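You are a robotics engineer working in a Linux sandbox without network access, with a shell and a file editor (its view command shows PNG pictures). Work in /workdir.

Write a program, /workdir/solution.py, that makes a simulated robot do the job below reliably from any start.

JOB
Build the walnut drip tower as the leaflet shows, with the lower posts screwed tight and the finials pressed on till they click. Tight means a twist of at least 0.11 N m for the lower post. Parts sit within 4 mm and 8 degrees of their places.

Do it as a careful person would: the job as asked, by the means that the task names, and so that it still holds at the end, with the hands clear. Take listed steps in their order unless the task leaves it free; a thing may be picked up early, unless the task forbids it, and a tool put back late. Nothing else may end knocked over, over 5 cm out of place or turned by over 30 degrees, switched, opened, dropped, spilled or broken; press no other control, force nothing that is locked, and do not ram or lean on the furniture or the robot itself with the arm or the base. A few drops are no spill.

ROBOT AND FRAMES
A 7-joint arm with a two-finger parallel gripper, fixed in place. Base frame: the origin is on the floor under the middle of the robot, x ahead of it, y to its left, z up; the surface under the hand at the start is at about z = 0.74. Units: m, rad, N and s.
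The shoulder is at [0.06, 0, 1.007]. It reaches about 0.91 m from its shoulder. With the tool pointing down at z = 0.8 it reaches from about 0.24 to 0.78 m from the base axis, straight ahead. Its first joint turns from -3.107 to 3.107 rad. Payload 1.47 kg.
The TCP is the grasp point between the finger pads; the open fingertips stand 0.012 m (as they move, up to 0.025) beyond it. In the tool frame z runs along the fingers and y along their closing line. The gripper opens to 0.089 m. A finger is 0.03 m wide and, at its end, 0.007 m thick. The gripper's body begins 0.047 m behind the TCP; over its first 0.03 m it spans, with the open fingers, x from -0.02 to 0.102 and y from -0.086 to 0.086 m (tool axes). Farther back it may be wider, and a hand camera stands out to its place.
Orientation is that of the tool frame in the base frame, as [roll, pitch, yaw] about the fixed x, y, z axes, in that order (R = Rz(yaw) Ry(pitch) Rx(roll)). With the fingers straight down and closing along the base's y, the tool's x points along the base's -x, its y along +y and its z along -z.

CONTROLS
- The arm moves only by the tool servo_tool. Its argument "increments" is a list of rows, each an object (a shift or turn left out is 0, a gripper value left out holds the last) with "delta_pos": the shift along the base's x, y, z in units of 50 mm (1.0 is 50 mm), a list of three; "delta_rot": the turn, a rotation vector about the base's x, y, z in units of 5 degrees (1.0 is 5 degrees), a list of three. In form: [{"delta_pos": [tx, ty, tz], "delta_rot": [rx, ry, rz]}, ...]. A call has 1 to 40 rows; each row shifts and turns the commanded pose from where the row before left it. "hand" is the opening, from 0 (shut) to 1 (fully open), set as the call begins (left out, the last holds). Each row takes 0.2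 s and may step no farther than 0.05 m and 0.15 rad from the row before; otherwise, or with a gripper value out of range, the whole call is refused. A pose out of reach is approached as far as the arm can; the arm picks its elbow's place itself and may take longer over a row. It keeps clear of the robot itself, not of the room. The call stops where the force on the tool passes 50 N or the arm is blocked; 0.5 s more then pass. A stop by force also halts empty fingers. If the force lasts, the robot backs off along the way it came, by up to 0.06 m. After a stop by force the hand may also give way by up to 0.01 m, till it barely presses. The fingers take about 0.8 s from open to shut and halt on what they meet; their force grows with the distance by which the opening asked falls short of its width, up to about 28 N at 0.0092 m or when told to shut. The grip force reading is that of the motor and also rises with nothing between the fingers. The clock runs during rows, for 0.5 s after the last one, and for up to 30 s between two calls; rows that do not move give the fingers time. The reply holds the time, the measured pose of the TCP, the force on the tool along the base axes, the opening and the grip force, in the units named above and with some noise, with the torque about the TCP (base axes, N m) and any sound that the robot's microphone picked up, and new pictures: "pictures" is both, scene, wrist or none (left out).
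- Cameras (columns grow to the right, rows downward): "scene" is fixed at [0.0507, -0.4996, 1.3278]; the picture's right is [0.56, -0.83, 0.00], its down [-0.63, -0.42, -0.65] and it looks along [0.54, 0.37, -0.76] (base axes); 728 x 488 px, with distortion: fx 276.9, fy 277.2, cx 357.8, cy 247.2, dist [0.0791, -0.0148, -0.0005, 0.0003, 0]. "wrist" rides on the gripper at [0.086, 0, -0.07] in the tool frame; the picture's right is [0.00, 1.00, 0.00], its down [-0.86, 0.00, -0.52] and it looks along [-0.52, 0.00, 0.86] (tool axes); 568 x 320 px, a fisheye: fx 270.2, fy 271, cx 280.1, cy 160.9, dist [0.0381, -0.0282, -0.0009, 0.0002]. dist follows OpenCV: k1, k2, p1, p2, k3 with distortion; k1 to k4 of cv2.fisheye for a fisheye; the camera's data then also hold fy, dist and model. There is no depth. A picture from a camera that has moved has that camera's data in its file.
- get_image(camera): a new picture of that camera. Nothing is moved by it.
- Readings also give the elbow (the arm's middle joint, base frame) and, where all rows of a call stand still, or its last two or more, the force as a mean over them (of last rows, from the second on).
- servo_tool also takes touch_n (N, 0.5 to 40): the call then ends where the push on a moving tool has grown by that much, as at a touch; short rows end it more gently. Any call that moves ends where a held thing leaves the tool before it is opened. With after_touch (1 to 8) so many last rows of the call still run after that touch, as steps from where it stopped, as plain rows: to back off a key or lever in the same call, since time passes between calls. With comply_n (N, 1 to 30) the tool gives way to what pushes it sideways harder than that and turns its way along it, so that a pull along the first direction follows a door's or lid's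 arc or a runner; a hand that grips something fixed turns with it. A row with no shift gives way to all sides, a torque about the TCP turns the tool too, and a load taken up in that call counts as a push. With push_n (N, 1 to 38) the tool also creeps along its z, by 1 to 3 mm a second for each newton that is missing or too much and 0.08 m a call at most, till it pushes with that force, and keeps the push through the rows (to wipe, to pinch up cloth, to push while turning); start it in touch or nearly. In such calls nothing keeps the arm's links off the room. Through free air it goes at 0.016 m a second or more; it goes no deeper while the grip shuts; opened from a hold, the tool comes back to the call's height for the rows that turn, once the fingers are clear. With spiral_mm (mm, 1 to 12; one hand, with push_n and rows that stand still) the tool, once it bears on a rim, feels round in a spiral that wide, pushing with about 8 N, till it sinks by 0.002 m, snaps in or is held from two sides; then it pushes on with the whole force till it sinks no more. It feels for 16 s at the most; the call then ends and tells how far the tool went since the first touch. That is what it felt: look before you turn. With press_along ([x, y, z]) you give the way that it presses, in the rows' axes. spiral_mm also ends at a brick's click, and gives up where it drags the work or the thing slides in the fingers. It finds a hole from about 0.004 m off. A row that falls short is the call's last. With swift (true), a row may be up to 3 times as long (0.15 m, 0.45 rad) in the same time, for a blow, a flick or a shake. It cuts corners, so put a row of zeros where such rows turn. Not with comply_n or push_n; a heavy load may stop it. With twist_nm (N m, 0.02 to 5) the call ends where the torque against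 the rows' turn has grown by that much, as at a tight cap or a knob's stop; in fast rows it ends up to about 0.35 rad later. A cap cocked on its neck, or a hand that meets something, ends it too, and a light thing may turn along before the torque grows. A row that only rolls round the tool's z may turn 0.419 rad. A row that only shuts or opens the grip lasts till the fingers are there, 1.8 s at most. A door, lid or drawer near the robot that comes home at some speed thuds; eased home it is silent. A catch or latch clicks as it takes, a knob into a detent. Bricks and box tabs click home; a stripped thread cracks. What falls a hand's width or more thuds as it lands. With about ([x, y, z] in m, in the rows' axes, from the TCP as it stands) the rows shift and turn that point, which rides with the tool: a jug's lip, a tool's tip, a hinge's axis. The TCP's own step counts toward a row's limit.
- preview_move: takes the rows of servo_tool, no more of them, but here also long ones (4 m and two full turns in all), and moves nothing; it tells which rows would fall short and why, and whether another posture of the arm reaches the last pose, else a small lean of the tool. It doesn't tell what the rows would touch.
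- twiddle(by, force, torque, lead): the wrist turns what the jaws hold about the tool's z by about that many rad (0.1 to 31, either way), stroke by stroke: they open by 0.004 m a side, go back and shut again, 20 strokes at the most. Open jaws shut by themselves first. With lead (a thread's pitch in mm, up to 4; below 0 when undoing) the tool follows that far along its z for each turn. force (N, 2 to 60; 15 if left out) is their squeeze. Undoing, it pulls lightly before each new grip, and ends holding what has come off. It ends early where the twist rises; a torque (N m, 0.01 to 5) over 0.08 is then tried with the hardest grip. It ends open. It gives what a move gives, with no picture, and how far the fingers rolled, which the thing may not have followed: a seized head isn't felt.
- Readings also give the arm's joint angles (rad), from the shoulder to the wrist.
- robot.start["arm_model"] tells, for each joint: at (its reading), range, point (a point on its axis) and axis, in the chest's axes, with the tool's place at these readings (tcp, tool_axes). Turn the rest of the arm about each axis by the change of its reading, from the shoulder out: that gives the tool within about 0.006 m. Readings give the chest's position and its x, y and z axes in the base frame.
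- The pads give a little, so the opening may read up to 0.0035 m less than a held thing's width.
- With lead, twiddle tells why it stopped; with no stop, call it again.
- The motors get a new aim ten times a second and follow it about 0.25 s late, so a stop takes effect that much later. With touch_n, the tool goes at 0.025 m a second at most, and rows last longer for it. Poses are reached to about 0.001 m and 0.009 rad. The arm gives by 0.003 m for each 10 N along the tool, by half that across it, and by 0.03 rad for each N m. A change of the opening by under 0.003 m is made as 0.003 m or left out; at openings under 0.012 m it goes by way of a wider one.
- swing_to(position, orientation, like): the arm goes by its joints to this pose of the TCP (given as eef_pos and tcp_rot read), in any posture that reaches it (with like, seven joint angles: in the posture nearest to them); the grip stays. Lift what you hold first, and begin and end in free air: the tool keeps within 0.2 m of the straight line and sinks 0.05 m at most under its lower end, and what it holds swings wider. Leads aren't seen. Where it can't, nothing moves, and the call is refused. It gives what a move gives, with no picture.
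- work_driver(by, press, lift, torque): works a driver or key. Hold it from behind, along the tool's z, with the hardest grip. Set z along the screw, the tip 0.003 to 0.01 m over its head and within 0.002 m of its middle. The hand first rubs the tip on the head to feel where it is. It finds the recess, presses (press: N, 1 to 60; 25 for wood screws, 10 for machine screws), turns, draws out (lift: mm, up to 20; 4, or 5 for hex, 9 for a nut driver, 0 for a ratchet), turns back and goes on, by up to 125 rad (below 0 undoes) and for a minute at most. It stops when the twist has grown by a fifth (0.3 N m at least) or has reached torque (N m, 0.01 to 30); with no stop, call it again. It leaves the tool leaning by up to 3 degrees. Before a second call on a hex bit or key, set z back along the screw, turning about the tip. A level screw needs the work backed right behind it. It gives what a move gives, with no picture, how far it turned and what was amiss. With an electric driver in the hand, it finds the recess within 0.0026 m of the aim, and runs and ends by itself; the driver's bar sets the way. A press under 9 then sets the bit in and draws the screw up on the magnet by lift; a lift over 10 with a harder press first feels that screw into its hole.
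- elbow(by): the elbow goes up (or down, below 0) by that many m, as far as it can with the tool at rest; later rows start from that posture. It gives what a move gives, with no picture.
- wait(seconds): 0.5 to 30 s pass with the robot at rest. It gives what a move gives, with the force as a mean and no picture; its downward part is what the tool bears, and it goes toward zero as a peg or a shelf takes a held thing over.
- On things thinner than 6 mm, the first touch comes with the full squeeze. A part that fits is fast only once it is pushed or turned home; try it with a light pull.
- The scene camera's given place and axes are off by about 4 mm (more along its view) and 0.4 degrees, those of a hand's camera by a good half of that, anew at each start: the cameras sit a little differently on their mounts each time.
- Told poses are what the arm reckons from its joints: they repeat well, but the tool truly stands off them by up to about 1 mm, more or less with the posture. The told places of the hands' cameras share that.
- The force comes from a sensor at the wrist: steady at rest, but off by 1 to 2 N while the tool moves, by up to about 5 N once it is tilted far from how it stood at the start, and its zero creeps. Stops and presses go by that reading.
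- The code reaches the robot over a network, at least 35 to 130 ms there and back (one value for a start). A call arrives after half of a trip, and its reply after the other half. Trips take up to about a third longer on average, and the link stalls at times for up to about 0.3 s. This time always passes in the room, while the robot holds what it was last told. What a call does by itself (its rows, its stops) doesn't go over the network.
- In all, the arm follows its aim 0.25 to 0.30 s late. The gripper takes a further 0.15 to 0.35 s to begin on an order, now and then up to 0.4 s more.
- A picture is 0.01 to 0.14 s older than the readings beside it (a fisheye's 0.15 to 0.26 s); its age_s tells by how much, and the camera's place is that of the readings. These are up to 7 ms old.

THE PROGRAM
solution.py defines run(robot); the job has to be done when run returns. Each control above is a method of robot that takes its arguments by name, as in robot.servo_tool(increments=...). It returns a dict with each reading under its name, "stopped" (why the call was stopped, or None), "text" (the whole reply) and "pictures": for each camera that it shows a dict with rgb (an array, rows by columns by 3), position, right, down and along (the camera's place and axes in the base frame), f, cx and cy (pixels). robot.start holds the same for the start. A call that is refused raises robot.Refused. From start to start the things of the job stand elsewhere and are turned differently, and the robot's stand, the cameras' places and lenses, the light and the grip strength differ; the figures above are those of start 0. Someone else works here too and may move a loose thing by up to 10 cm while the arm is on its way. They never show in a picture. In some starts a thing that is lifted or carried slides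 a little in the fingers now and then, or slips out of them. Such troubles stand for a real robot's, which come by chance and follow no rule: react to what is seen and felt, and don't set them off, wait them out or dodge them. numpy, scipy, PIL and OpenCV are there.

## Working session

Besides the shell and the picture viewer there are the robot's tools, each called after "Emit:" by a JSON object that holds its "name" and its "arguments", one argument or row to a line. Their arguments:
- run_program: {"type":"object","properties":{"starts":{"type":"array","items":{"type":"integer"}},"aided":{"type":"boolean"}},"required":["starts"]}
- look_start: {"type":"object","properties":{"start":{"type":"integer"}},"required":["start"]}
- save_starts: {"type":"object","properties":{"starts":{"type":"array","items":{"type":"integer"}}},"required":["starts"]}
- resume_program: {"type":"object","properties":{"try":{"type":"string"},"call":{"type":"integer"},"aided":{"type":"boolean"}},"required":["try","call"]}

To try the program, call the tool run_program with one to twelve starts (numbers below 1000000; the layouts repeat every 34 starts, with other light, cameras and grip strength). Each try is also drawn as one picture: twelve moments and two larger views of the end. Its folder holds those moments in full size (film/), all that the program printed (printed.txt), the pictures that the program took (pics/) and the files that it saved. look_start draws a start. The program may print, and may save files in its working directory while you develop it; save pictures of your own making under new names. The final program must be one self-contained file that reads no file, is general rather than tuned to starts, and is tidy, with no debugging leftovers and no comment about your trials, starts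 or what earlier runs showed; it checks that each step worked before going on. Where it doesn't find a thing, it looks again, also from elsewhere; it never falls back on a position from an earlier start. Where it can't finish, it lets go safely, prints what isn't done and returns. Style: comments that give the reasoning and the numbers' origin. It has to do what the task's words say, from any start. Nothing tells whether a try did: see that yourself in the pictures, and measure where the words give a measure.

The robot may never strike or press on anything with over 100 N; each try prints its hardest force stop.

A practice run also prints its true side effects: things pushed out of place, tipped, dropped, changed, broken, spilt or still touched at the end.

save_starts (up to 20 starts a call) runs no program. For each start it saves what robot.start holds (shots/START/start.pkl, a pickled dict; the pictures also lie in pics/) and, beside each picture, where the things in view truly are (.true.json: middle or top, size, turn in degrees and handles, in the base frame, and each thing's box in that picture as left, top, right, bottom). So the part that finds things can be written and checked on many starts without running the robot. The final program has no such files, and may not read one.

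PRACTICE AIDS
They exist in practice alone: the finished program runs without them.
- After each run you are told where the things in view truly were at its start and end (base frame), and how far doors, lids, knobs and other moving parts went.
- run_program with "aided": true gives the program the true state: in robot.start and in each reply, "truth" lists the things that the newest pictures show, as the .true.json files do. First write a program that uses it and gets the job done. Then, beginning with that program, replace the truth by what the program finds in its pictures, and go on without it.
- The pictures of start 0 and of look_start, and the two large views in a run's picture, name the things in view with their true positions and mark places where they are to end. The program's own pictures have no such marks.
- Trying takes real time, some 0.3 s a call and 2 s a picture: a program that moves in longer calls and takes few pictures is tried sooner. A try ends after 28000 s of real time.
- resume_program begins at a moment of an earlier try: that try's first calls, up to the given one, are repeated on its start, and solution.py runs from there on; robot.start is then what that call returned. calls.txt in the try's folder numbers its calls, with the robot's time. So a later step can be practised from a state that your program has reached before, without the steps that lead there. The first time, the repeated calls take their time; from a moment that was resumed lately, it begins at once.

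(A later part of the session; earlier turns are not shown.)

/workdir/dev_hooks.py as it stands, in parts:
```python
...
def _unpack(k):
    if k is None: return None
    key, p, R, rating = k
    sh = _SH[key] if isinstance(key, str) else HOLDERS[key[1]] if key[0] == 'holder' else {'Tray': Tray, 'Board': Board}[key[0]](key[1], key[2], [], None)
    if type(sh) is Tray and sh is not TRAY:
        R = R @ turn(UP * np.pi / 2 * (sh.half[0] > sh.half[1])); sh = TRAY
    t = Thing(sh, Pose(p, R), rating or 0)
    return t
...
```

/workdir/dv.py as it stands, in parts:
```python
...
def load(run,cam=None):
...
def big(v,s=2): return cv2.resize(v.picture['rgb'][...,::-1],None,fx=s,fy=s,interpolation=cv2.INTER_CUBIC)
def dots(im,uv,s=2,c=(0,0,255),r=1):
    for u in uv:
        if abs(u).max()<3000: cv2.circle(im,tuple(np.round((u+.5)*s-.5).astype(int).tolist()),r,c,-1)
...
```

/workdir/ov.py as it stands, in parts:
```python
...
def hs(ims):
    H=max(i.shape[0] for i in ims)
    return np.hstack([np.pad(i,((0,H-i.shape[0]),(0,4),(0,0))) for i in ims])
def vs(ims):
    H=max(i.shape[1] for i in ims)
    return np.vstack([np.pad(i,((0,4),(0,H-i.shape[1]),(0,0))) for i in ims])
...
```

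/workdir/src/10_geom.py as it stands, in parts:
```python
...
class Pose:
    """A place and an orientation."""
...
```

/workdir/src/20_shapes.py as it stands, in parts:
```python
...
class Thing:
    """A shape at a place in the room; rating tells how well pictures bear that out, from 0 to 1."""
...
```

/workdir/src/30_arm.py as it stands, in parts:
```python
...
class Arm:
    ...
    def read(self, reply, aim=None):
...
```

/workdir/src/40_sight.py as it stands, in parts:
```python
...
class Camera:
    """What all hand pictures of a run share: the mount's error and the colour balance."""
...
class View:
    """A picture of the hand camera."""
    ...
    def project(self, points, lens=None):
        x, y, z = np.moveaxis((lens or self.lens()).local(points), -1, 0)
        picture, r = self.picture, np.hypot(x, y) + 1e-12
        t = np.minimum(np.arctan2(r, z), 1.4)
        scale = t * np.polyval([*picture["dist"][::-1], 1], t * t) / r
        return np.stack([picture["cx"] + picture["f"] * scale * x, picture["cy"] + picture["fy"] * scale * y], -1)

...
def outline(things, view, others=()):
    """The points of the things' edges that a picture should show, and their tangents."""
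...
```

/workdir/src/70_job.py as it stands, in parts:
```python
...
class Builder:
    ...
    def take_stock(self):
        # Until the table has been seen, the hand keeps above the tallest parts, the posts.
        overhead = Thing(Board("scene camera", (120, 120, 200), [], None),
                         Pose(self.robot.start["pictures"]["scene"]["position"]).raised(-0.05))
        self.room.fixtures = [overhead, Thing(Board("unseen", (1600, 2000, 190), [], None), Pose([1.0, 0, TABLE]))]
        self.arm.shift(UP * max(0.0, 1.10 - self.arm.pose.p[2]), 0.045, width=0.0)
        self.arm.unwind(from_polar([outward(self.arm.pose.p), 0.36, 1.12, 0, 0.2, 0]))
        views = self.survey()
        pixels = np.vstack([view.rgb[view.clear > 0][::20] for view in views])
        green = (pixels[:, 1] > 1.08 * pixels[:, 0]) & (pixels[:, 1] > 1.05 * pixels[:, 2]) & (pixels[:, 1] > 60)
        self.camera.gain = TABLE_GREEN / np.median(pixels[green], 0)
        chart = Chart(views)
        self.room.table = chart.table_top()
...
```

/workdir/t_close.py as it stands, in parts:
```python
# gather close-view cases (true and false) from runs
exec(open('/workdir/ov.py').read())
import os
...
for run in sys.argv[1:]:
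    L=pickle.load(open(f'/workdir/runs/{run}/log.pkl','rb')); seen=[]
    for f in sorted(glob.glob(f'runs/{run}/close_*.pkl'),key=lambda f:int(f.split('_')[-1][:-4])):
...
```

View /workdir/runs/025_start73/film.png

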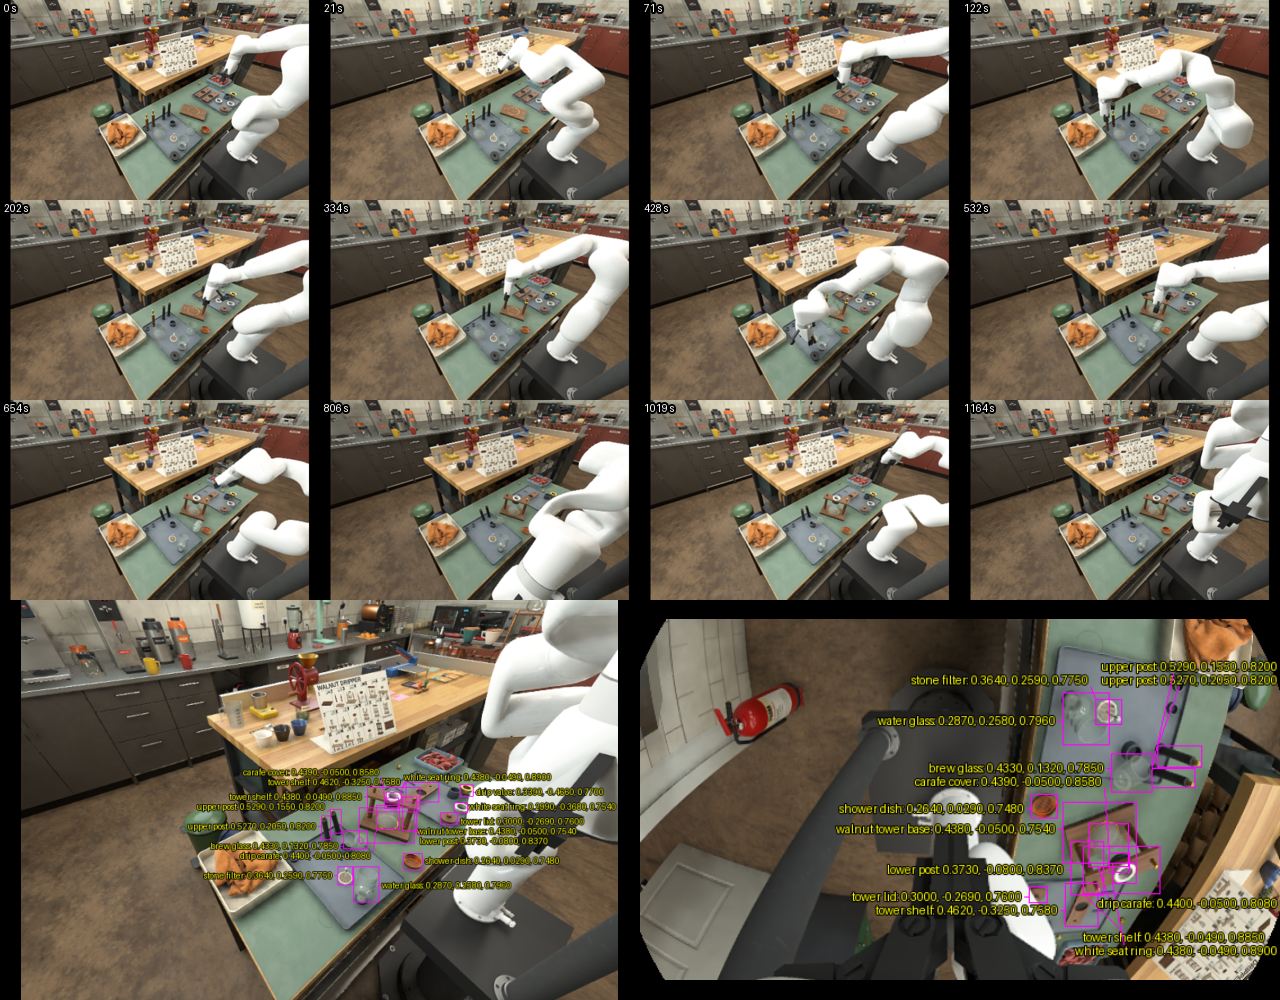

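```bash
cd /workdir; export OMP_NUM_THREADS=1; sed -n '/==== step 4/,/^\[88 /p' runs/025_start73/trace.txt | cut -c1-170; grep -v "remeasure" runs/025_start73/trace.txt | tail -12 | cut -c1-200; echo; sed -n '/^\[3[5-7][0-9] /p' runs/025_start90/trace.txt | grep -v "elbow\|remeas" | cut -c1-250 | head -14; cat > pv.py <<'E'
"""pv.py OUT RUN:N[,N..] ... : logged pictures with the believed things drawn in"""
exec(open('/workdir/ov.py').read())
ims=[]
for a in sys.argv[1:]:
    run,ns=a.split(':'); ns=[int(x) for x in ns.split(',')]
    L=pickle.load(open(f'/workdir/runs/{run}/log.pkl','rb'))
    for n in ns:
        l=min(L,key=lambda l:abs(l['n']-n)); cam=Camera(); cam.fix=l['state']['fix']
        v=View(cam,dict(l['pic'],rgb=cv2.imdecode(l['jpg'],1)),Pose(l['p'],l['R']),l['w']); im=big(v,1.2)
        T=[_unpack(x) for k in ('fixtures','loose') for x in l['state'][k]]; T=[t for t in T if t.shape.colour and np.linalg.norm((t.middle-l['p'])[:2])<.3]
        if l['state']['held']: h=_unpack(l['state']['held']); T.append(Thing(h.shape,v.hand@h.pose))
        if T: dots(im,v.project(outline(T,v)[0][::2]),1.2,(0,0,255),0)
        cv2.putText(im,f"{run[4:]} {l['n']} {l['tag'][:30]}",(5,14),0,.5,(0,255,255)); ims.append(im)
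cv2.imwrite('v/a.png',vs([hs(ims[k:k+2]) for k in range(0,len(ims),2)]))
E
python3 pv.py 025_start73:82,87 025_start90:314,321
```

```text
[80 416] ==== step 4 carafe cover cpu 97 q3 -0.162
[80 416] plan carafe cover pick [90.  -8.6  0.8] cost 0.79 1.92 at [272.1 331.5 753.9] tilt 1
[82 430]   remeasure carafe cover 2 [0.2 1.2 0.3] tilt 0.1 r 0.68 z 746.7
[82 430]   remeasure carafe cover 1 [ 0.1 -0.8 -0.8] tilt 0.5 r 0.69 z 745.8
[82 430]   grounded [ 0.  -0.3 -0.4] err [ 0.3 -0.6  0.8] truetilt 0
[86 440]     grip 0.0 -> 56.0 27.8 [-1.2  1.5  1.7]
[87 442]   hold [-0.6  1.   0.1] [0.  0.4 0. ] support 0.37 w 0.056 err [-1.2 -2.2  1.3] truetilt 5
[88 447]   SLID [1.1 0.1 2.7] [-0.  2.  0.] support 0.44 w 0.0532 err [-0.1 -0.1  0.7] truetilt 7
[239 1061]   tracked brew glass [ 0.   0.  47.2] tilt 0 r 0.00 NOT TRUE
[241 1096]     elbow
[243 1100]     elbow
[245 1104]     elbow
[247 1108]     elbow
[250 1114]     elbow
[253 1121]     elbow
[256 1127]     elbow
[257 1130]   tracked brew glass [ 0.   0.  47.2] tilt 0 r 0.00 NOT TRUE
[257 1130]   FOUND [ 0.   0.  47.2] tilt 0 r 0.00 NOT TRUE cpu 948
[257 1130] PRINT Giving up: the brew glass could not be set in place. Not in place: brew glass, stone filter, shower dish, upper post, upper post, shelf, finial, finial, seat ring, drip valve, water g
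[259 1164]     elbow

[352 1251]   close 3 drip valve [ 795.7 -128.3  754.8] tilt 69 r 0.45 err [ 0.7 -0.3 -0.2] truetilt 66
[352 1251]   tracked drip valve [ 795.2 -127.9  754.4] tilt 67 r 0.58 err [ 0.2  0.1 -0.6] truetilt 66
[352 1251]   FOUND [ 795.2 -127.9  754.4] tilt 67 r 0.58 err [ 0.2  0.1 -0.6] truetilt 66 cpu 463
[352 1251] ==== step 16 drip valve cpu 463 q3 2.601
[352 1251] plan drip valve pick [48.5 57.7 20.2] cost 1.18 4.88 at [ 795.2 -127.9  754.4] tilt 67
[355 1267]     servo_tool 813.3 [0.3 0.1 1.3] out of reach, approached as far as the arm can: row 1 (row 1: joint 1 at its end (1 is at the shoulder)
[355 1267] PRINT Step 16: the arm was stopped on its way.
[355 1267] ==== step 16 drip valve cpu 469 q3 1.56
[355 1267] plan drip valve pick [48.5 57.7 20.2] cost 0.79 5.08 at [ 795.2 -127.9  754.4] tilt 67
[358 1275]     servo_tool 819.8 [0.1 0.1 0.9] out of reach, approached as far as the arm can: row 1 (row 1: joint 1 at its end (1 is at the shoulder)
[358 1275] PRINT Step 16: the arm was stopped on its way.
[358 1275] ==== step 16 drip valve cpu 472 q3 1.635
[358 1275] plan drip valve pick [48.5 57.7 20.2] cost 1.18 5.06 at [ 795.2 -127.9  754.4] tilt 67
[361 1282]     servo_tool 816.3 [-0.2  0.2  1.3] out of reach, approached as far as the arm can: row 2 (row 2: joint 1 at its end (1 is at the shoulder)
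```

View /workdir/v/a.png

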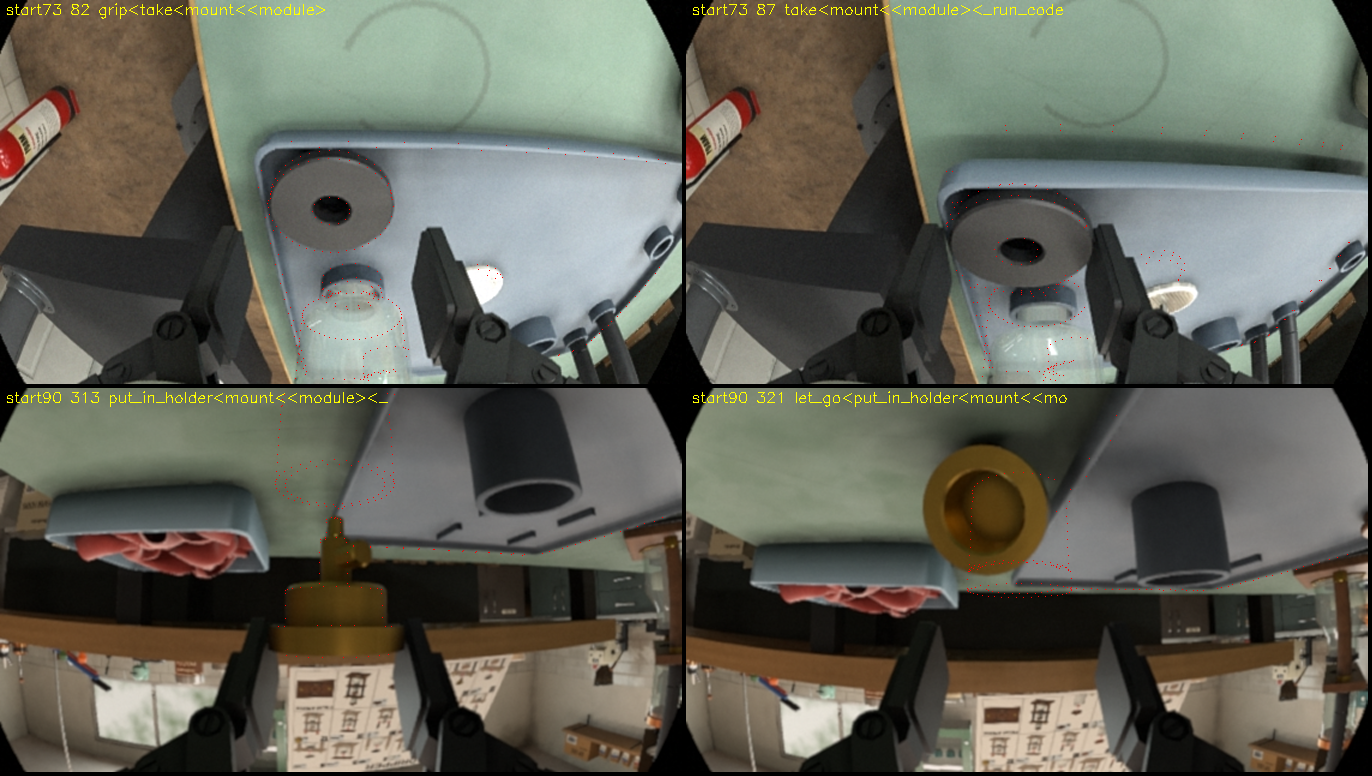

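```bash
cd /workdir; ls; wc -l src/*; ls runs | tail -15
```

```text
dd.py
dev_hooks.py
dev_survey.py
dv.py
ed.py
fix006.pkl
fix008.pkl
geo.py
glass_true.pkl
kin0.py
lib0.py
m1.py
m2.py
mk.py
mont.py
ov.py
pics
pv.py
refine.py
runs
rz.py
shots
showlog.py
solution.py
src
src_v1
start0
stock
t_close.py
t_core.py
t_dry.py
t_find.py
t_hold.py
t_hunt.py
t_lie.py
t_plan.py
t_rebin.py
t_rec.py
t_route.py
t_rz.py
t_side.py
t_stock.py
t_up.py
tab.py
tab2.py
tr.sh
tv.py
v
    95 src/10_geom.py
   206 src/20_shapes.py
   310 src/30_arm.py
   262 src/40_sight.py
   263 src/50_find.py
   148 src/60_plan.py
   815 src/70_job.py
  2099 total
023_start53
023_start58
024_start0
025_start101
025_start68
025_start73
025_start76
025_start79
025_start81
025_start86
025_start88
025_start90
025_start93
025_start95
025_start98
```

```bash
cd /workdir; cat src/70_job*
```

```text
# ------------------------------------------------------------------ the job

# The leaflet's steps, in mm. side: which post the part sits on. seat: the height
# of its foot over the table. entry: how much higher it stands when it rests on
# the rim of its mate. hover: from how much higher it can come in sideways.
# mate: the part that centres it, as an index into the tower (0 is the base).
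Step = namedtuple("Step", "shape side seat entry hover mate")
STEPS = [Step(LOWER_POST, -1, 18, 10, 25, 0), Step(LOWER_POST, 1, 18, 10, 25, 0),
         Step(CARAFE, 0, 18, 2.5, 25, 0), Step(COVER, 0, 110, 8, 24, 3),
         Step(SHELF, 0, 140, 35, 48, 0), Step(RING, 0, 142, 8, 26, 5),
         Step(BREW_GLASS, 0, 134, 13, 36, 6), Step(FILTER, 0, 162, 66, 80, 7),
         Step(DISH, 0, 222, 6, 22, 7),
         Step(UPPER_POST, -1, 150, 25, 38, 1), Step(UPPER_POST, 1, 150, 25, 38, 2),
         Step(SHELF, 0, 278, 20, 33, 0),
         Step(FINIAL, -1, 288, 10, 24, 10), Step(FINIAL, 1, 288, 10, 24, 11),
         Step(RING, 0, 280, 8, 26, 12), Step(VALVE, 0, 256, 14, 52, 15),
         Step(WATER_GLASS, 0, 285, 18, 31, 16), Step(LID, 0, 374, 7, 20, 17)]

# The parts that are easiest to tell come first, and then rule out their places for the others.
LISTING = [[SHELF], [RING], [LID], [COVER], [DISH], [FILTER], [LOWER_POST], [UPPER_POST], [VALVE], [FINIAL],
           [CARAFE, WATER_GLASS, BREW_GLASS]]
SUPPORTS = {LOWER_POST: COLLAR, UPPER_POST: COLLAR, SHELF: RIBS, **dict(zip((BREW_GLASS, VALVE, WATER_GLASS), HOLDERS))}
# The tilts, in degrees, at which a part that has fallen over comes to rest.
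ANY_TILT = tuple(range(0, 181, 20))
RESTING_TILTS = {LOWER_POST: (0, 66, 78, 90, 102, 114), UPPER_POST: (0, 66, 78, 90, 102, 114),
                 CARAFE: (0, 18, 90, 105, 120, 180), COVER: ANY_TILT, SHELF: (0,), RING: ANY_TILT, DISH: ANY_TILT, LID: ANY_TILT,
                 FILTER: (0, 20, 40, 70, 90, 108, 126, 145), FINIAL: (0, 60, 90, 120, 180), VALVE: (40, 62, 80, 100, 125, 180),
                 BREW_GLASS: (46, 62, 77, 90, 105, 180), WATER_GLASS: (46, 62, 77, 90, 105, 180)}
# The tilts at which a part may be let go on a free spot, the most useful first: from up to
# 80 degrees a disc falls flat on its foot. Last come those at which it is merely moved.
DISC_RESTS = (0, 40, 60, 72, 80, 180)
RELEASE_TILTS = {LOWER_POST: (0, 90), UPPER_POST: (0, 90), CARAFE: (0, 20, 90, 120, 180), SHELF: (0,),
                 COVER: DISC_RESTS, RING: DISC_RESTS, DISH: DISC_RESTS, LID: (0, 40, 60, 72, 80, 110, 143),
                 FILTER: (0, 25, 45, 108), FINIAL: (0, 18, 90, 110, 135, 180), VALVE: (61, 80, 100, 180),
                 BREW_GLASS: (90, 75, 110, 180), WATER_GLASS: (0, 90, 75, 110, 180)}
UPRIGHT_POST = Thing(LOWER_POST, grasps(LOWER_POST)[0].hand.inverse())      # as the hand holds it for screwing


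def least_rating(shape):
    """Below this a fit is taken for chance; glass shows weakly at best."""
    return 0.15 if shape.colour == "glass" else 0.25


def sure(thing):
    """Whether a fit to close pictures is beyond doubt; the thin, shiny parts show fewer edges than the others."""
    thin = thing.shape in (LOWER_POST, UPPER_POST, FILTER, VALVE)
    return thing.rating > (0.23 if thing.shape.colour == "glass" else 0.38 if thin else 0.45)


def overlap(a, b):
    """Whether two things would have to pass through each other, or one lies in the other's hollow."""
    apart = a.middle - b.middle
    return (np.linalg.norm(apart) < min(a.shape.radius, b.shape.radius, 0.03) and abs(apart[2]) < 0.4 * (a.shape.height + b.shape.height)
            or min(a.distance(b.pose.apply(b.shape.core)).min(), b.distance(a.pose.apply(a.shape.core)).min()) < -3 * MM)


def camera_pose(eye, yaw, slant=0.0):
    """The hand's pose that has its camera at eye, looking down, or back toward the hand by slant."""
    pose = hand_pose([0, 0, 0], yaw, LENS_TILT - slant)
    return pose.shifted(eye - pose.apply(LENS.p))


class Builder:
    def __init__(self, robot):
        self.robot, self.arm, self.room, self.camera = robot, Arm(robot), Room(), Camera()
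        self.held = None            # the part in the hand, with its pose in the tool frame as last seen
        self.grasp = None           # how it was taken, or how it has sat since it last slid
        self.trays = []
        self.lost = []              # the parts that have to be looked for, where they were last
        self.misses = []            # where parts were reached for in vain

    # ---- moving and looking

    def balls(self, width=None):
        balls = padded_balls(*(round(w, 4) for w in (self.arm.width, width) if w is not None))
        if not self.held:
            return balls
        # A part that is barely held may swing.
        return np.vstack([balls, skin_balls(self.held) + [0, 0, 0, 0.02 * np.isinf(self.grasp.cost)]])

    def view(self):
        return View(self.camera, self.arm.reply["pictures"]["wrist"], self.arm.pose, self.arm.width)

    def move(self, poses, **options):
        """Follow poses, watching the part in the hand. True if nothing stopped the arm."""
        through = self.arm.follow(poses, **options)
        if self.held and (not through or self.arm.width < self.grasp.width - 4 * MM):
            # Fingers that have lost their part need a moment to shut.
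            self.arm.read(self.robot.wait(seconds=1.0))
        if self.held and self.arm.width < 3 * MM:
            lost, self.held = self.carried(), None
            raise Lost(f"the {lost.shape.name} has slipped out of the fingers", lost)
        if self.held and self.arm.width < self.grasp.width - 4 * MM:
            self.follow_fall()
            raise Trouble(f"the {self.held.shape.name} has slipped and is barely held")
        return through

    def follow_fall(self):
        """The fingers have caught a falling part by a narrower place, such as a post's pin: find how it hangs now."""
        shape, balls = self.held.shape, hand_balls(self.arm.width + 4 * MM)
        poses = (self.arm.pose.inverse() @ self.carried().pose.raised(-fall) for fall in np.arange(0, 0.2, MM))
        pose = next(pose for pose in poses if (shape.distance(pose.local(balls[:, :3])) - balls[:, 3]).min() > 0)
        self.held, self.grasp = Thing(shape, pose), self.grasp._replace(hand=pose.inverse(), width=self.arm.width, cost=np.inf)
        self.check_hold(self.rise(0.035))

    def feel(self, goal, force=5, step=0.003):
        """Go straight and slowly toward a pose, until something is touched. True if nothing was."""
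        return self.move(line(self.arm.aim, goal, step), touch_n=force)

    def go(self, goal, width=None):
        """Go to a pose by a free way, and take a picture there."""
        way = self.arm.aim, goal, self.balls(width)
        legs = self.held and self.room.route(*way, laden=True) or self.room.route(*way)
        if not legs:
            if self.room.gap([self.arm.aim], self.balls()) < 0.005:
                self.feel(self.arm.aim.raised(0.025))
            raise Trouble("there is no free way for the arm")
        poses = [pose for leg in legs for pose in arc(*leg, 0.035 if self.held else 0.045)]
        if not self.move(poses, rest=3, width=width, look=True) or np.linalg.norm(self.arm.pose.p - goal.p) > 0.01:
            raise Stopped("the arm was stopped on its way")
        view = self.view()
        self.arm.lift_elbow()
        return view

    def visit(self, options, width=None, gap=0.012):
        """A picture from the first of some poses that the arm can get to with room to spare: a list of one or none."""
        balls = self.balls(width)
        free = (pose for pose in options if postures([pose]).spare[0] > 0.006 and self.room.gap([pose], balls) > gap)
        for pose in islice(free, 4):
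            if self.room.route(self.arm.aim, pose, balls):
                with suppress(Stopped):
                    return [self.go(pose, width)]
        return []

    def side_view(self, hand, width=None):
        """A picture from beside a pose of the hand, to go with one from that pose."""
        options = [backed(hand, back).shifted(hand.R[:, 1] * side) for side in (0.07, -0.07) for back in (0.02, 0.06)]
        return self.visit(sorted(options, key=lambda pose: np.linalg.norm(pose.p - self.arm.pose.p)), width, 0.018)

    @contextmanager
    def minding(self, thing):
        """Keep clear of a thing for a while, whether or not it is really there."""
        self.room.doubtful.append(thing)
        try:
            yield
        finally:
            self.room.doubtful.remove(thing)

    def others(self, *things):
        return [thing for thing in self.room.things if thing not in things]

    def floor(self, spot):
        """The height of the table or the tray at a place."""
        return TABLE + TRAY.FLOOR * any(TRAY.beyond(tray.pose.local(spot)) < 0 for tray in self.trays)

    # ---- taking stock

    def survey(self, offset=0.0):
        """Pictures of the whole table from above, along a zigzag of places round the robot."""
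        stations = list(zip((np.arange(-65, 86, 15) + offset) * DEG, (0.60, 0.33) * 6))
        views = []
        for angle, radius in stations[::-1] if outward(self.arm.pose.p) > 10 * DEG else stations:
            views += self.visit([camera_pose(SHOULDER * [1, 1, 0] + heading(angle) * radius + UP * z, angle)
                                 for z in (1.15, 1.22, 1.30)], 0.0, 0.04)
        return views

    def take_stock(self):
        # Until the table has been seen, the hand keeps above the tallest parts, the posts.
        overhead = Thing(Board("scene camera", (120, 120, 200), [], None),
                         Pose(self.robot.start["pictures"]["scene"]["position"]).raised(-0.05))
        self.room.fixtures = [overhead, Thing(Board("unseen", (1600, 2000, 190), [], None), Pose([1.0, 0, TABLE]))]
        self.arm.shift(UP * max(0.0, 1.10 - self.arm.pose.p[2]), 0.045, width=0.0)
        self.arm.unwind(from_polar([outward(self.arm.pose.p), 0.36, 1.12, 0, 0.2, 0]))
        views = self.survey()
        pixels = np.vstack([view.rgb[view.clear > 0][::20] for view in views])
        green = (pixels[:, 1] > 1.08 * pixels[:, 0]) & (pixels[:, 1] > 1.05 * pixels[:, 2]) & (pixels[:, 1] > 60)
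        self.camera.gain = TABLE_GREEN / np.median(pixels[green], 0)
        chart = Chart(views)
        self.room.table = chart.table_top()
        self.trays = chart.trays(self.room.table)
        found = self.candidates(BASE, views, chart, ())
        if not found:
            raise Trouble("the base is nowhere to be seen")
        base = found[0]
        # Behind the table stands a higher bench with the leaflet, so the hand keeps this side of the far edge.
        far = self.room.table.pose.R[:, 0] * np.sign(self.room.table.pose.R[:, 0] @ self.room.table.pose.p)
        bench = Thing(Board("bench", (400, 3000, 650), [], None), self.room.table.pose.shifted(far * (self.room.table.shape.half[0] + 0.21)))
        self.room.bins = chart.clutter(self.room.table, self.trays + [base])
        self.room.fixtures = [overhead, bench] + self.trays + self.room.bins
        self.room.tower = [base]
        self.calibrate(views)
        for tray in self.trays:
            self.refit_tray(tray, views, 0.005, (6, 4, 3, 2, 1.5))
        for shapes in LISTING:
            self.list_standing(shapes, views, chart)
        for shape in sum(LISTING, []):
            # A part that isn't known could be knocked over, so it is looked for before anything else is done.
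            for _ in range(self.missing(shape)):
                self.adopt(self.comb(self.track_down(shape, views)))
        for thing in self.room.loose:
            support = SUPPORTS.get(thing.shape)
            if support and thing.pose.tilt < 10 * DEG:
                self.room.fixtures.append(Thing(support, Pose([*thing.middle[:2], self.floor(thing.middle)], turn(UP * thing.pose.yaw))))
            elif support in HOLDERS:
                self.room.fixtures += self.candidates(support, views, chart, (), 0.3)[:1]

    def refit_tray(self, tray, views, spread, reaches):
        tray.place(fit([tray], views, [spread, spread, 0, 0, 0, 4 * spread], self.others(tray), reaches)[0][0].pose)

    def calibrate(self, views):
        """Find how the camera sits on its mount, from pictures of the base all round."""
        base = self.room.tower[0]
        views = best_views(views, base.middle, 4)
        for yaw, z in ((-2.0, 1.0), (-1.4, 0.935), (0.2, 0.935), (2.0, 0.935)):
            views += self.visit([hand_pose([*base.pose.p[:2], z], outward(base.pose.p) + yaw)], 0.0)
        base = Thing(BASE, Pose([*base.pose.p[:2], TABLE], turn(UP * base.pose.yaw)))
        self.room.tower, _ = fit([base], views, [0.005, 0.005, 0.0003, 0, 0, 0.05], mount=[0.003] * 3 + [0.005] * 3,
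                                 reaches=(8, 6, 4, 3, 2, 1.5, 1.2, 1.2))

    def candidates(self, shape, views, chart, tilts, least=None, near=None, share=0.35):
        """Things of a shape that the pictures show and that are not known yet, the surest first."""
        def possible(thing):
            return (self.room.table.distance(thing.middle) < -5 * MM and not any(overlap(thing, old) for old in known)
                    and not any(box.distance(thing.middle * [1, 1, 0] + UP * (TABLE + 0.05)) < -0.03 for box in self.room.bins))

        known = self.room.loose + self.room.tower
        # The shelves lie 7 mm above their tray, and a part that was dropped may lie on the base or a shelf.
        spots = [np.r_[spot[:2], self.floor(spot) + 0.005 * (shape is SHELF)]
                 for spot in chart.spots(shape.colour, bool(tilts), self.room.table, share)]
        spots += [board.pose.apply([x, y, board.shape.height]) for board in self.room.tower if not board.shape.round
                  for x in TILE * np.arange(-1.5, 2) for y in (-TILE, 0, TILE) if abs(y) < board.shape.half[1]]
        spots = [spot for spot in spots if near is None or np.linalg.norm((spot - near)[:2]) < 0.2]
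        found = []
        for thing in search(shape, views, spots, tilts, known + self.trays, possible):
            if thing.rating > (least or least_rating(shape)) and not any(overlap(thing, old) for old in found):
                found.append(thing)
        return found

    def missing(self, shape):
        return sum(step.shape is shape for step in STEPS) - sum(thing.shape is shape for thing in self.room.things)

    def list_standing(self, shapes, views, chart):
        """Add the parts of some shapes that clearly stand upright."""
        found = [thing for shape in shapes for thing in self.candidates(shape, views, chart, (), 0.33)]
        for thing in sorted(found, key=lambda thing: -thing.rating):
            if self.missing(thing.shape) > 0 and not any(overlap(thing, old) for old in self.room.loose):
                self.room.loose.append(thing)

    def adopt(self, thing):
        """Take a fit for a loose part, unless it is mere chance. Reaching for it will tell."""
        if thing.rating > 0.8 * least_rating(thing.shape):
< truncated lines 254-524 >
...self.room.loose.append(seen)

    def put_aside(self, thing):
        """Move a part to a free spot, if it can be reached."""
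        for places in self.rests(thing.shape, thing):
            plan = self.plan(thing, places, 0.025)
            if plan:
                self.take(plan)
                self.set_down(places)
                return True
        return False

    def nudge(self, thing):
        """With the shut fingertips, push a part that is hemmed in 3 cm toward open room. True if that can be done."""
        def room_after(shift):
            return self.clearance(skin + shift, thing)[1].min()

        skin, balls = thing.pose.apply(thing.shape.skin), padded_balls(0)
        ways = [way for way in map(heading, np.arange(0, 6.2, 15 * DEG))
                if min(room_after(way * k * 0.01) for k in (1, 2, 3)) > min(room_after(0), 0.005) - 2 * MM]
        # A little chance in the choice keeps a push that has failed from being tried over and over.
        away = (thing.middle - SHOULDER) * [1, 1, 0]
        ways.sort(key=lambda way: CHANCE.uniform(0, 0.01) - room_after(way * 0.03) - room_after(way * 0.12) / 2
                  + way @ unit(away) * max(np.linalg.norm(away) - 0.68, 0))
        heights = [skin[:, 2].min() + 0.003, min(skin[:, 2].min() + 0.013, thing.middle[2]), skin[:, 2].max() - 0.003]
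        for way, aside, height, lean, spin in product(ways, (0, 0.008, -0.008, 0.016, -0.016), heights,
                                                      (0, 0.3, 0.6, 0.85), (90, -90, 0, 180)):
            tip = np.r_[thing.middle[:2], height + 0.015 * np.sin(lean)] + cross(way, UP) * aside
            hand = backed(hand_pose(tip, bearing(way) + spin * DEG, lean), tip_depth(0))
            while (thing.distance(hand.apply(balls[:, :3])) - balls[:, 3]).min() < 2 * MM:
                hand = hand.shifted(-way * 2 * MM)
            end = hand.shifted(way * 0.032)
            if (self.room.gap([hand], balls) > MM > self.room.gap([hand.shifted(way * 0.006)], balls)
                    and self.room.gap(line(backed(hand, 0.06), hand, 0.004), balls) > MM
                    and self.room.gap(line(hand, end, 0.004) + line(end, backed(end, 0.06), 0.01), balls, [thing]) > MM):
                self.go(backed(hand, 0.06), 0.0)
                if self.feel(hand):
                    self.feel(end)
                self.arm.straight(backed(self.arm.aim, 0.06), 0.015)
                return True
        return False

    def loosen(self, thing):
        """Give a part that can't be grasped more room, by pushing it or by taking a neighbour away."""
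        if not self.nudge(thing):
            skin = thing.pose.apply(thing.shape.skin)
            gaps = {other: other.distance(skin).min() for other in self.room.loose if other is not thing}
            if any(self.put_aside(other) for other in sorted(gaps, key=gaps.get) if gaps[other] < 0.05):
                return
            self.misses.append(thing)
        self.room.loose.remove(thing)
        raise Lost(f"the {thing.shape.name} can't be grasped where it is", thing)

    def put_in_holder(self, thing):
        """Stand a glass or the valve in its holder, if that can be done with one grasp."""
        shape = thing.shape
        holder = next((other for other in self.room.fixtures if other.shape in HOLDERS and other.shape is SUPPORTS.get(shape)), None)
        if not holder:
            return False
        holder = Thing(holder.shape, Pose([*holder.middle[:2], self.floor(holder.middle)]))
        places, hover = spins(shape, holder.pose), holder.shape.height + 0.014
        plan = self.plan(thing, places, hover)
        if not plan:
            return False

        def locate(view):
            return fit([holder], [view], [0.002, 0.002, 0, 0, 0, 0], [self.carried()], (6, 4, 3, 2))[0][0].pose

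        self.take(plan)
        self.set_in(locate, 0.013, 0.005, 5, hover, self.carry(places, hover, plan.grasp)[1])
        self.room.loose.append(self.carried())
        self.let_go()
        return True

    def free_hand(self):
        """Get rid of the held part without harm: on a free spot, or at worst gently right where the hand is."""
        shape = self.held.shape
        for places in self.rests(shape):
            if self.held and best_hold(self.room, places, self.grasp, 0.025, []):
                self.set_down(places)
        if self.held:
            self.feel(self.arm.aim.raised(TABLE - self.arm.aim.p[2]), 4, 0.005)
            left = self.carried()
            self.let_go()
            raise Lost(f"the {shape.name} was left where it was", left)

    # ---- building

    @property
    def step(self):
        return STEPS[len(self.room.tower) - 1]

    def seat(self, step):
        """Where a step's part belongs, going by how its mate really stands."""
        base, mate = self.room.tower[0], self.room.tower[step.mate]
        pose = base.pose @ Pose([step.side * POST_X, 0, step.seat * MM])
        if step.mate:
            pose.p[:2] = mate.pose.apply(UP * mate.shape.height)[:2]
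        elif step.shape is SHELF:
            left, right = [t.pose.apply(UP * t.shape.height) for t in self.room.tower
                           if t.shape in (LOWER_POST, UPPER_POST)][-2:]
            pose = Pose([*(left + right)[:2] / 2, pose.p[2]], turn(UP * bearing(right - left)))
        return pose

    def refit_tower(self, views):
        """Bring the tower in line with pictures. Near parts count most, as they show largest."""
        others = self.room.loose + ([self.carried()] if self.held else [])
        solid = [thing for thing in self.room.tower if thing.shape.colour != "glass"]
        moved, support = fit(solid, views, [0.002, 0.002, 0, 0, 0, 0.02], others, (6, 4, 3, 2, 1.5))
        motion = moved[0].pose @ solid[0].pose.inverse()
        self.room.tower = [Thing(thing.shape, motion @ thing.pose) for thing in self.room.tower]
        return support

    def screw_down(self):
        """Turn a lower post until its twist rises to 0.15 N m, a third more than is asked."""
        post = self.carried()
        if self.held.pose.tilt < np.pi - 2 * DEG or np.linalg.norm(self.held.middle - UPRIGHT_POST.middle) > 4 * MM:
            # The wrist turns about the tool's axis, so a leaning or slipped hold has to be changed first.
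            self.let_go()
            self.room.loose.append(post)
            upright = [grasp for grasp in grasps(LOWER_POST) if grasp.hand.tilt > np.pi - DEG and abs(grasp.hand.p[0]) < MM]
            plan = plan_move(self.room, self.arm.aim, post, 0.01, spins(LOWER_POST, post.pose), 0.01, upright)
            if not plan:
                raise Trouble("the lower post is out of reach for the upright hand")
            self.grip(plan)
        for _ in range(4):
            self.arm.read(self.robot.twiddle(by=30, force=20, torque=0.15, lead=1.0))
            if "torque asked" in self.arm.reply["text"]:
                return
        self.room.loose.append(post)
        self.let_go()
        raise Trouble("the lower post doesn't tighten")

    def press_home(self, finial):
        """Press a finial on with the shut fingertips, as the pads would slide on it. True if it has clicked."""
        for lean in LEANS:
            press = hand_pose(UP * FINIAL.height, 0, lean)
            press = Grasp(backed(press, tip_depth(0)), 0, 0, 0.02, padded_balls(0), 0)
            best = best_hold(self.room, spins(FINIAL, finial.pose), press, 0.02, [finial])
            if best:
                break
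        else:
            raise Trouble("the finial is out of reach for pressing")
        over = best[1].raised(0.02) @ press.hand
        self.go(over, 0.0)
        # A push fit takes 35 N at most, and arm and fingers together give by 7 mm for each 10 N.
        for force in (25, 33, 40):
            if "snap" not in self.arm.heard:
                self.feel(over.raised(-0.06), force, 0.002)
                self.arm.straight(over, 0.01)
        return "snap" in self.arm.heard

    def inspect(self, step, views):
        """See that the part just set stands in its place, and add it to the tower."""
        shape = step.shape
        self.room.tower.append(Thing(shape, self.seat(step)))
        try:
            views += self.side_view(self.arm.pose)
            self.refit_tower(views)
            if not self.in_place(self.remeasure(expected := self.room.tower[-1], views), step):
                views = self.look_round(expected.middle) or views
        finally:
            expected = self.room.tower.pop()
        seen = self.remeasure(expected, views)
        if seen and not self.in_place(seen, step):
            self.room.loose.append(seen)
            raise Trouble(f"the {shape.name} sits askew")
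        if not seen:
            # It was felt to go in, so it counts as in place unless it turns up elsewhere.
            with self.minding(expected):
                found = self.hunt(expected)
            if sure(found) and not self.in_place(found, step):
                self.room.loose.append(found)
                raise Trouble(f"the {shape.name} is not in its place")
        # The seat leaves the part a millimetre of play, and the carafe's ring a little more.
        play = (2 if shape is CARAFE else 0.7) * MM
        placed, _ = fit([expected], views, [play, play, 0.0003, 0.008, 0.008, 0.01], self.others(), (5, 4, 3, 2, 1.5))
        self.room.tower += placed

    def in_place(self, thing, step):
        """Whether a part is seen well within the 4 mm and 8 degrees that are allowed."""
        seat = Thing(step.shape, self.seat(step))
        return thing and np.linalg.norm(thing.middle - seat.middle) < 3.5 * MM and thing.pose.tilt < 5 * DEG

    def in_turn(self):
        """The loose parts in the order of their use: of two alike, one on the base or else the farther goes first."""
        return sorted(self.room.loose, key=lambda thing: -np.linalg.norm((thing.middle - SHOULDER)[:2]) - self.over_base(thing))

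    def mount(self, step):
        """Fetch a step's part and set it in its place, or at least bring it where that can be done."""
        def locate(view):
            self.refit_tower([view])
            return self.seat(step)

        shape, hover = step.shape, step.hover * MM
        parts = [thing for thing in self.in_turn() if thing.shape is shape]
        if not parts:
            raise Lost(f"no {shape.name} is to be seen", Thing(shape, self.seat(step)))
        if shape not in (LOWER_POST, FINIAL) and self.in_place(parts[0], step):
            self.room.loose.remove(parts[0])
            with self.minding(parts[0]):
                views = self.look_round(parts[0].middle)
            return self.inspect(step, views or [self.rise(0.01)])
        places = spins(shape, self.seat(step))
        for thing in parts[:1] if self.over_base(parts[0]) else parts:
            # A glass that is picked up lying swings in the fingers, which hardly shows; so it is stood up first.
            if thing.pose.tilt > 8 * DEG and (self.put_in_holder(thing) or shape is CARAFE and self.put_aside(thing)):
                return
            plan = self.plan(thing, places, hover)
            if plan:
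                break
        else:
            if not any(self.put_aside(thing) for thing in parts):
                self.loosen(parts[0])
            return
        self.take(plan)
        self.arm.heard = ""
        # A lower post or a finial stands 3 mm high until it is screwed or pressed home.
        slack, push = (6.5, 8) if shape in (LOWER_POST, FINIAL) else (np.clip(0.6 * step.entry, 3, 5), 5)
        self.set_in(locate, step.entry * MM, slack * MM, push, hover, self.carry(places, hover, plan.grasp)[1])
        if shape is LOWER_POST:
            self.screw_down()
        placed = self.carried()
        view = self.let_go()
        if shape is FINIAL:
            with self.minding(placed):
                if not self.press_home(placed):
                    raise Lost("the finial doesn't click", placed)
            self.room.tower.append(Thing(shape, self.seat(step)))
        else:
            self.inspect(step, [view])

    def shut_in(self):
        """The parts from which the tower will keep the arm by the time they are needed."""
        parts, base, later = self.in_turn(), self.room.tower[0], Room()
        later.fixtures, later.tower = self.room.fixtures, list(self.room.tower)
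        for step in STEPS[len(self.room.tower) - 1:]:
            for thing in [thing for thing in parts if thing.shape is step.shape][:1]:
                parts.remove(thing)
                if step is not self.step and not any(
                        best_hold(later, spins(thing.shape, thing.pose), grasp, self.lift_for(thing), [])
                        for grasp in grasps(thing.shape) + spare_grasps(thing.shape) * int(thing.pose.tilt > 8 * DEG)):
                    yield thing
            later.tower.append(Thing(step.shape, base.pose @ Pose([step.side * POST_X, 0, step.seat * MM])))

    def clear_way(self):
        """Move one part that lies on the base or would get shut in, if there is one. True if one was moved."""
        on_base = [thing for thing in self.room.loose if thing.shape is not self.step.shape and self.over_base(thing)]
        return any(self.put_in_holder(thing) or self.put_aside(thing) for thing in on_base + list(self.shut_in()))

    def build(self):
        self.take_stock()
        setbacks = 0
        while len(self.room.tower) <= len(STEPS):
            done = len(self.room.tower)
            try:
                if self.held:
                    self.free_hand()
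                elif self.lost:
                    # A few searches of the whole table are enough.
                    setbacks += 5 * (not self.recover())
                elif not self.clear_way():
                    self.mount(self.step)
            except Trouble as trouble:
                print(f"Step {done}: {trouble}.")
                if isinstance(trouble, Lost):
                    self.lost.append(trouble.thing)
            setbacks = 0 if len(self.room.tower) > done else setbacks + 1
            self.room.whim = 1.5 * (setbacks > 5)
            if setbacks > 24:
                raise Trouble(f"the {self.step.shape.name} could not be set in place")

    def withdraw(self):
        """Leave the hand empty, high up and near the robot."""
        if self.held:
            with suppress(Trouble):
                self.free_hand()
        for radius, height in product((0.3, 0.45), (1.25, 1.32)):
            with suppress(Trouble):
                self.go(from_polar([outward(self.arm.pose.p), radius, height, 0, 0, 0]))
                return


def run(robot):
    builder = Builder(robot)
    try:
        builder.build()
    except (Trouble, robot.Refused) as trouble:
        left = STEPS[max(len(builder.room.tower) - 1, 0):]
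        print(f"Giving up: {trouble}. Not in place:", ", ".join(step.shape.name for step in left))
    with suppress(robot.Refused):
        builder.withdraw()
```

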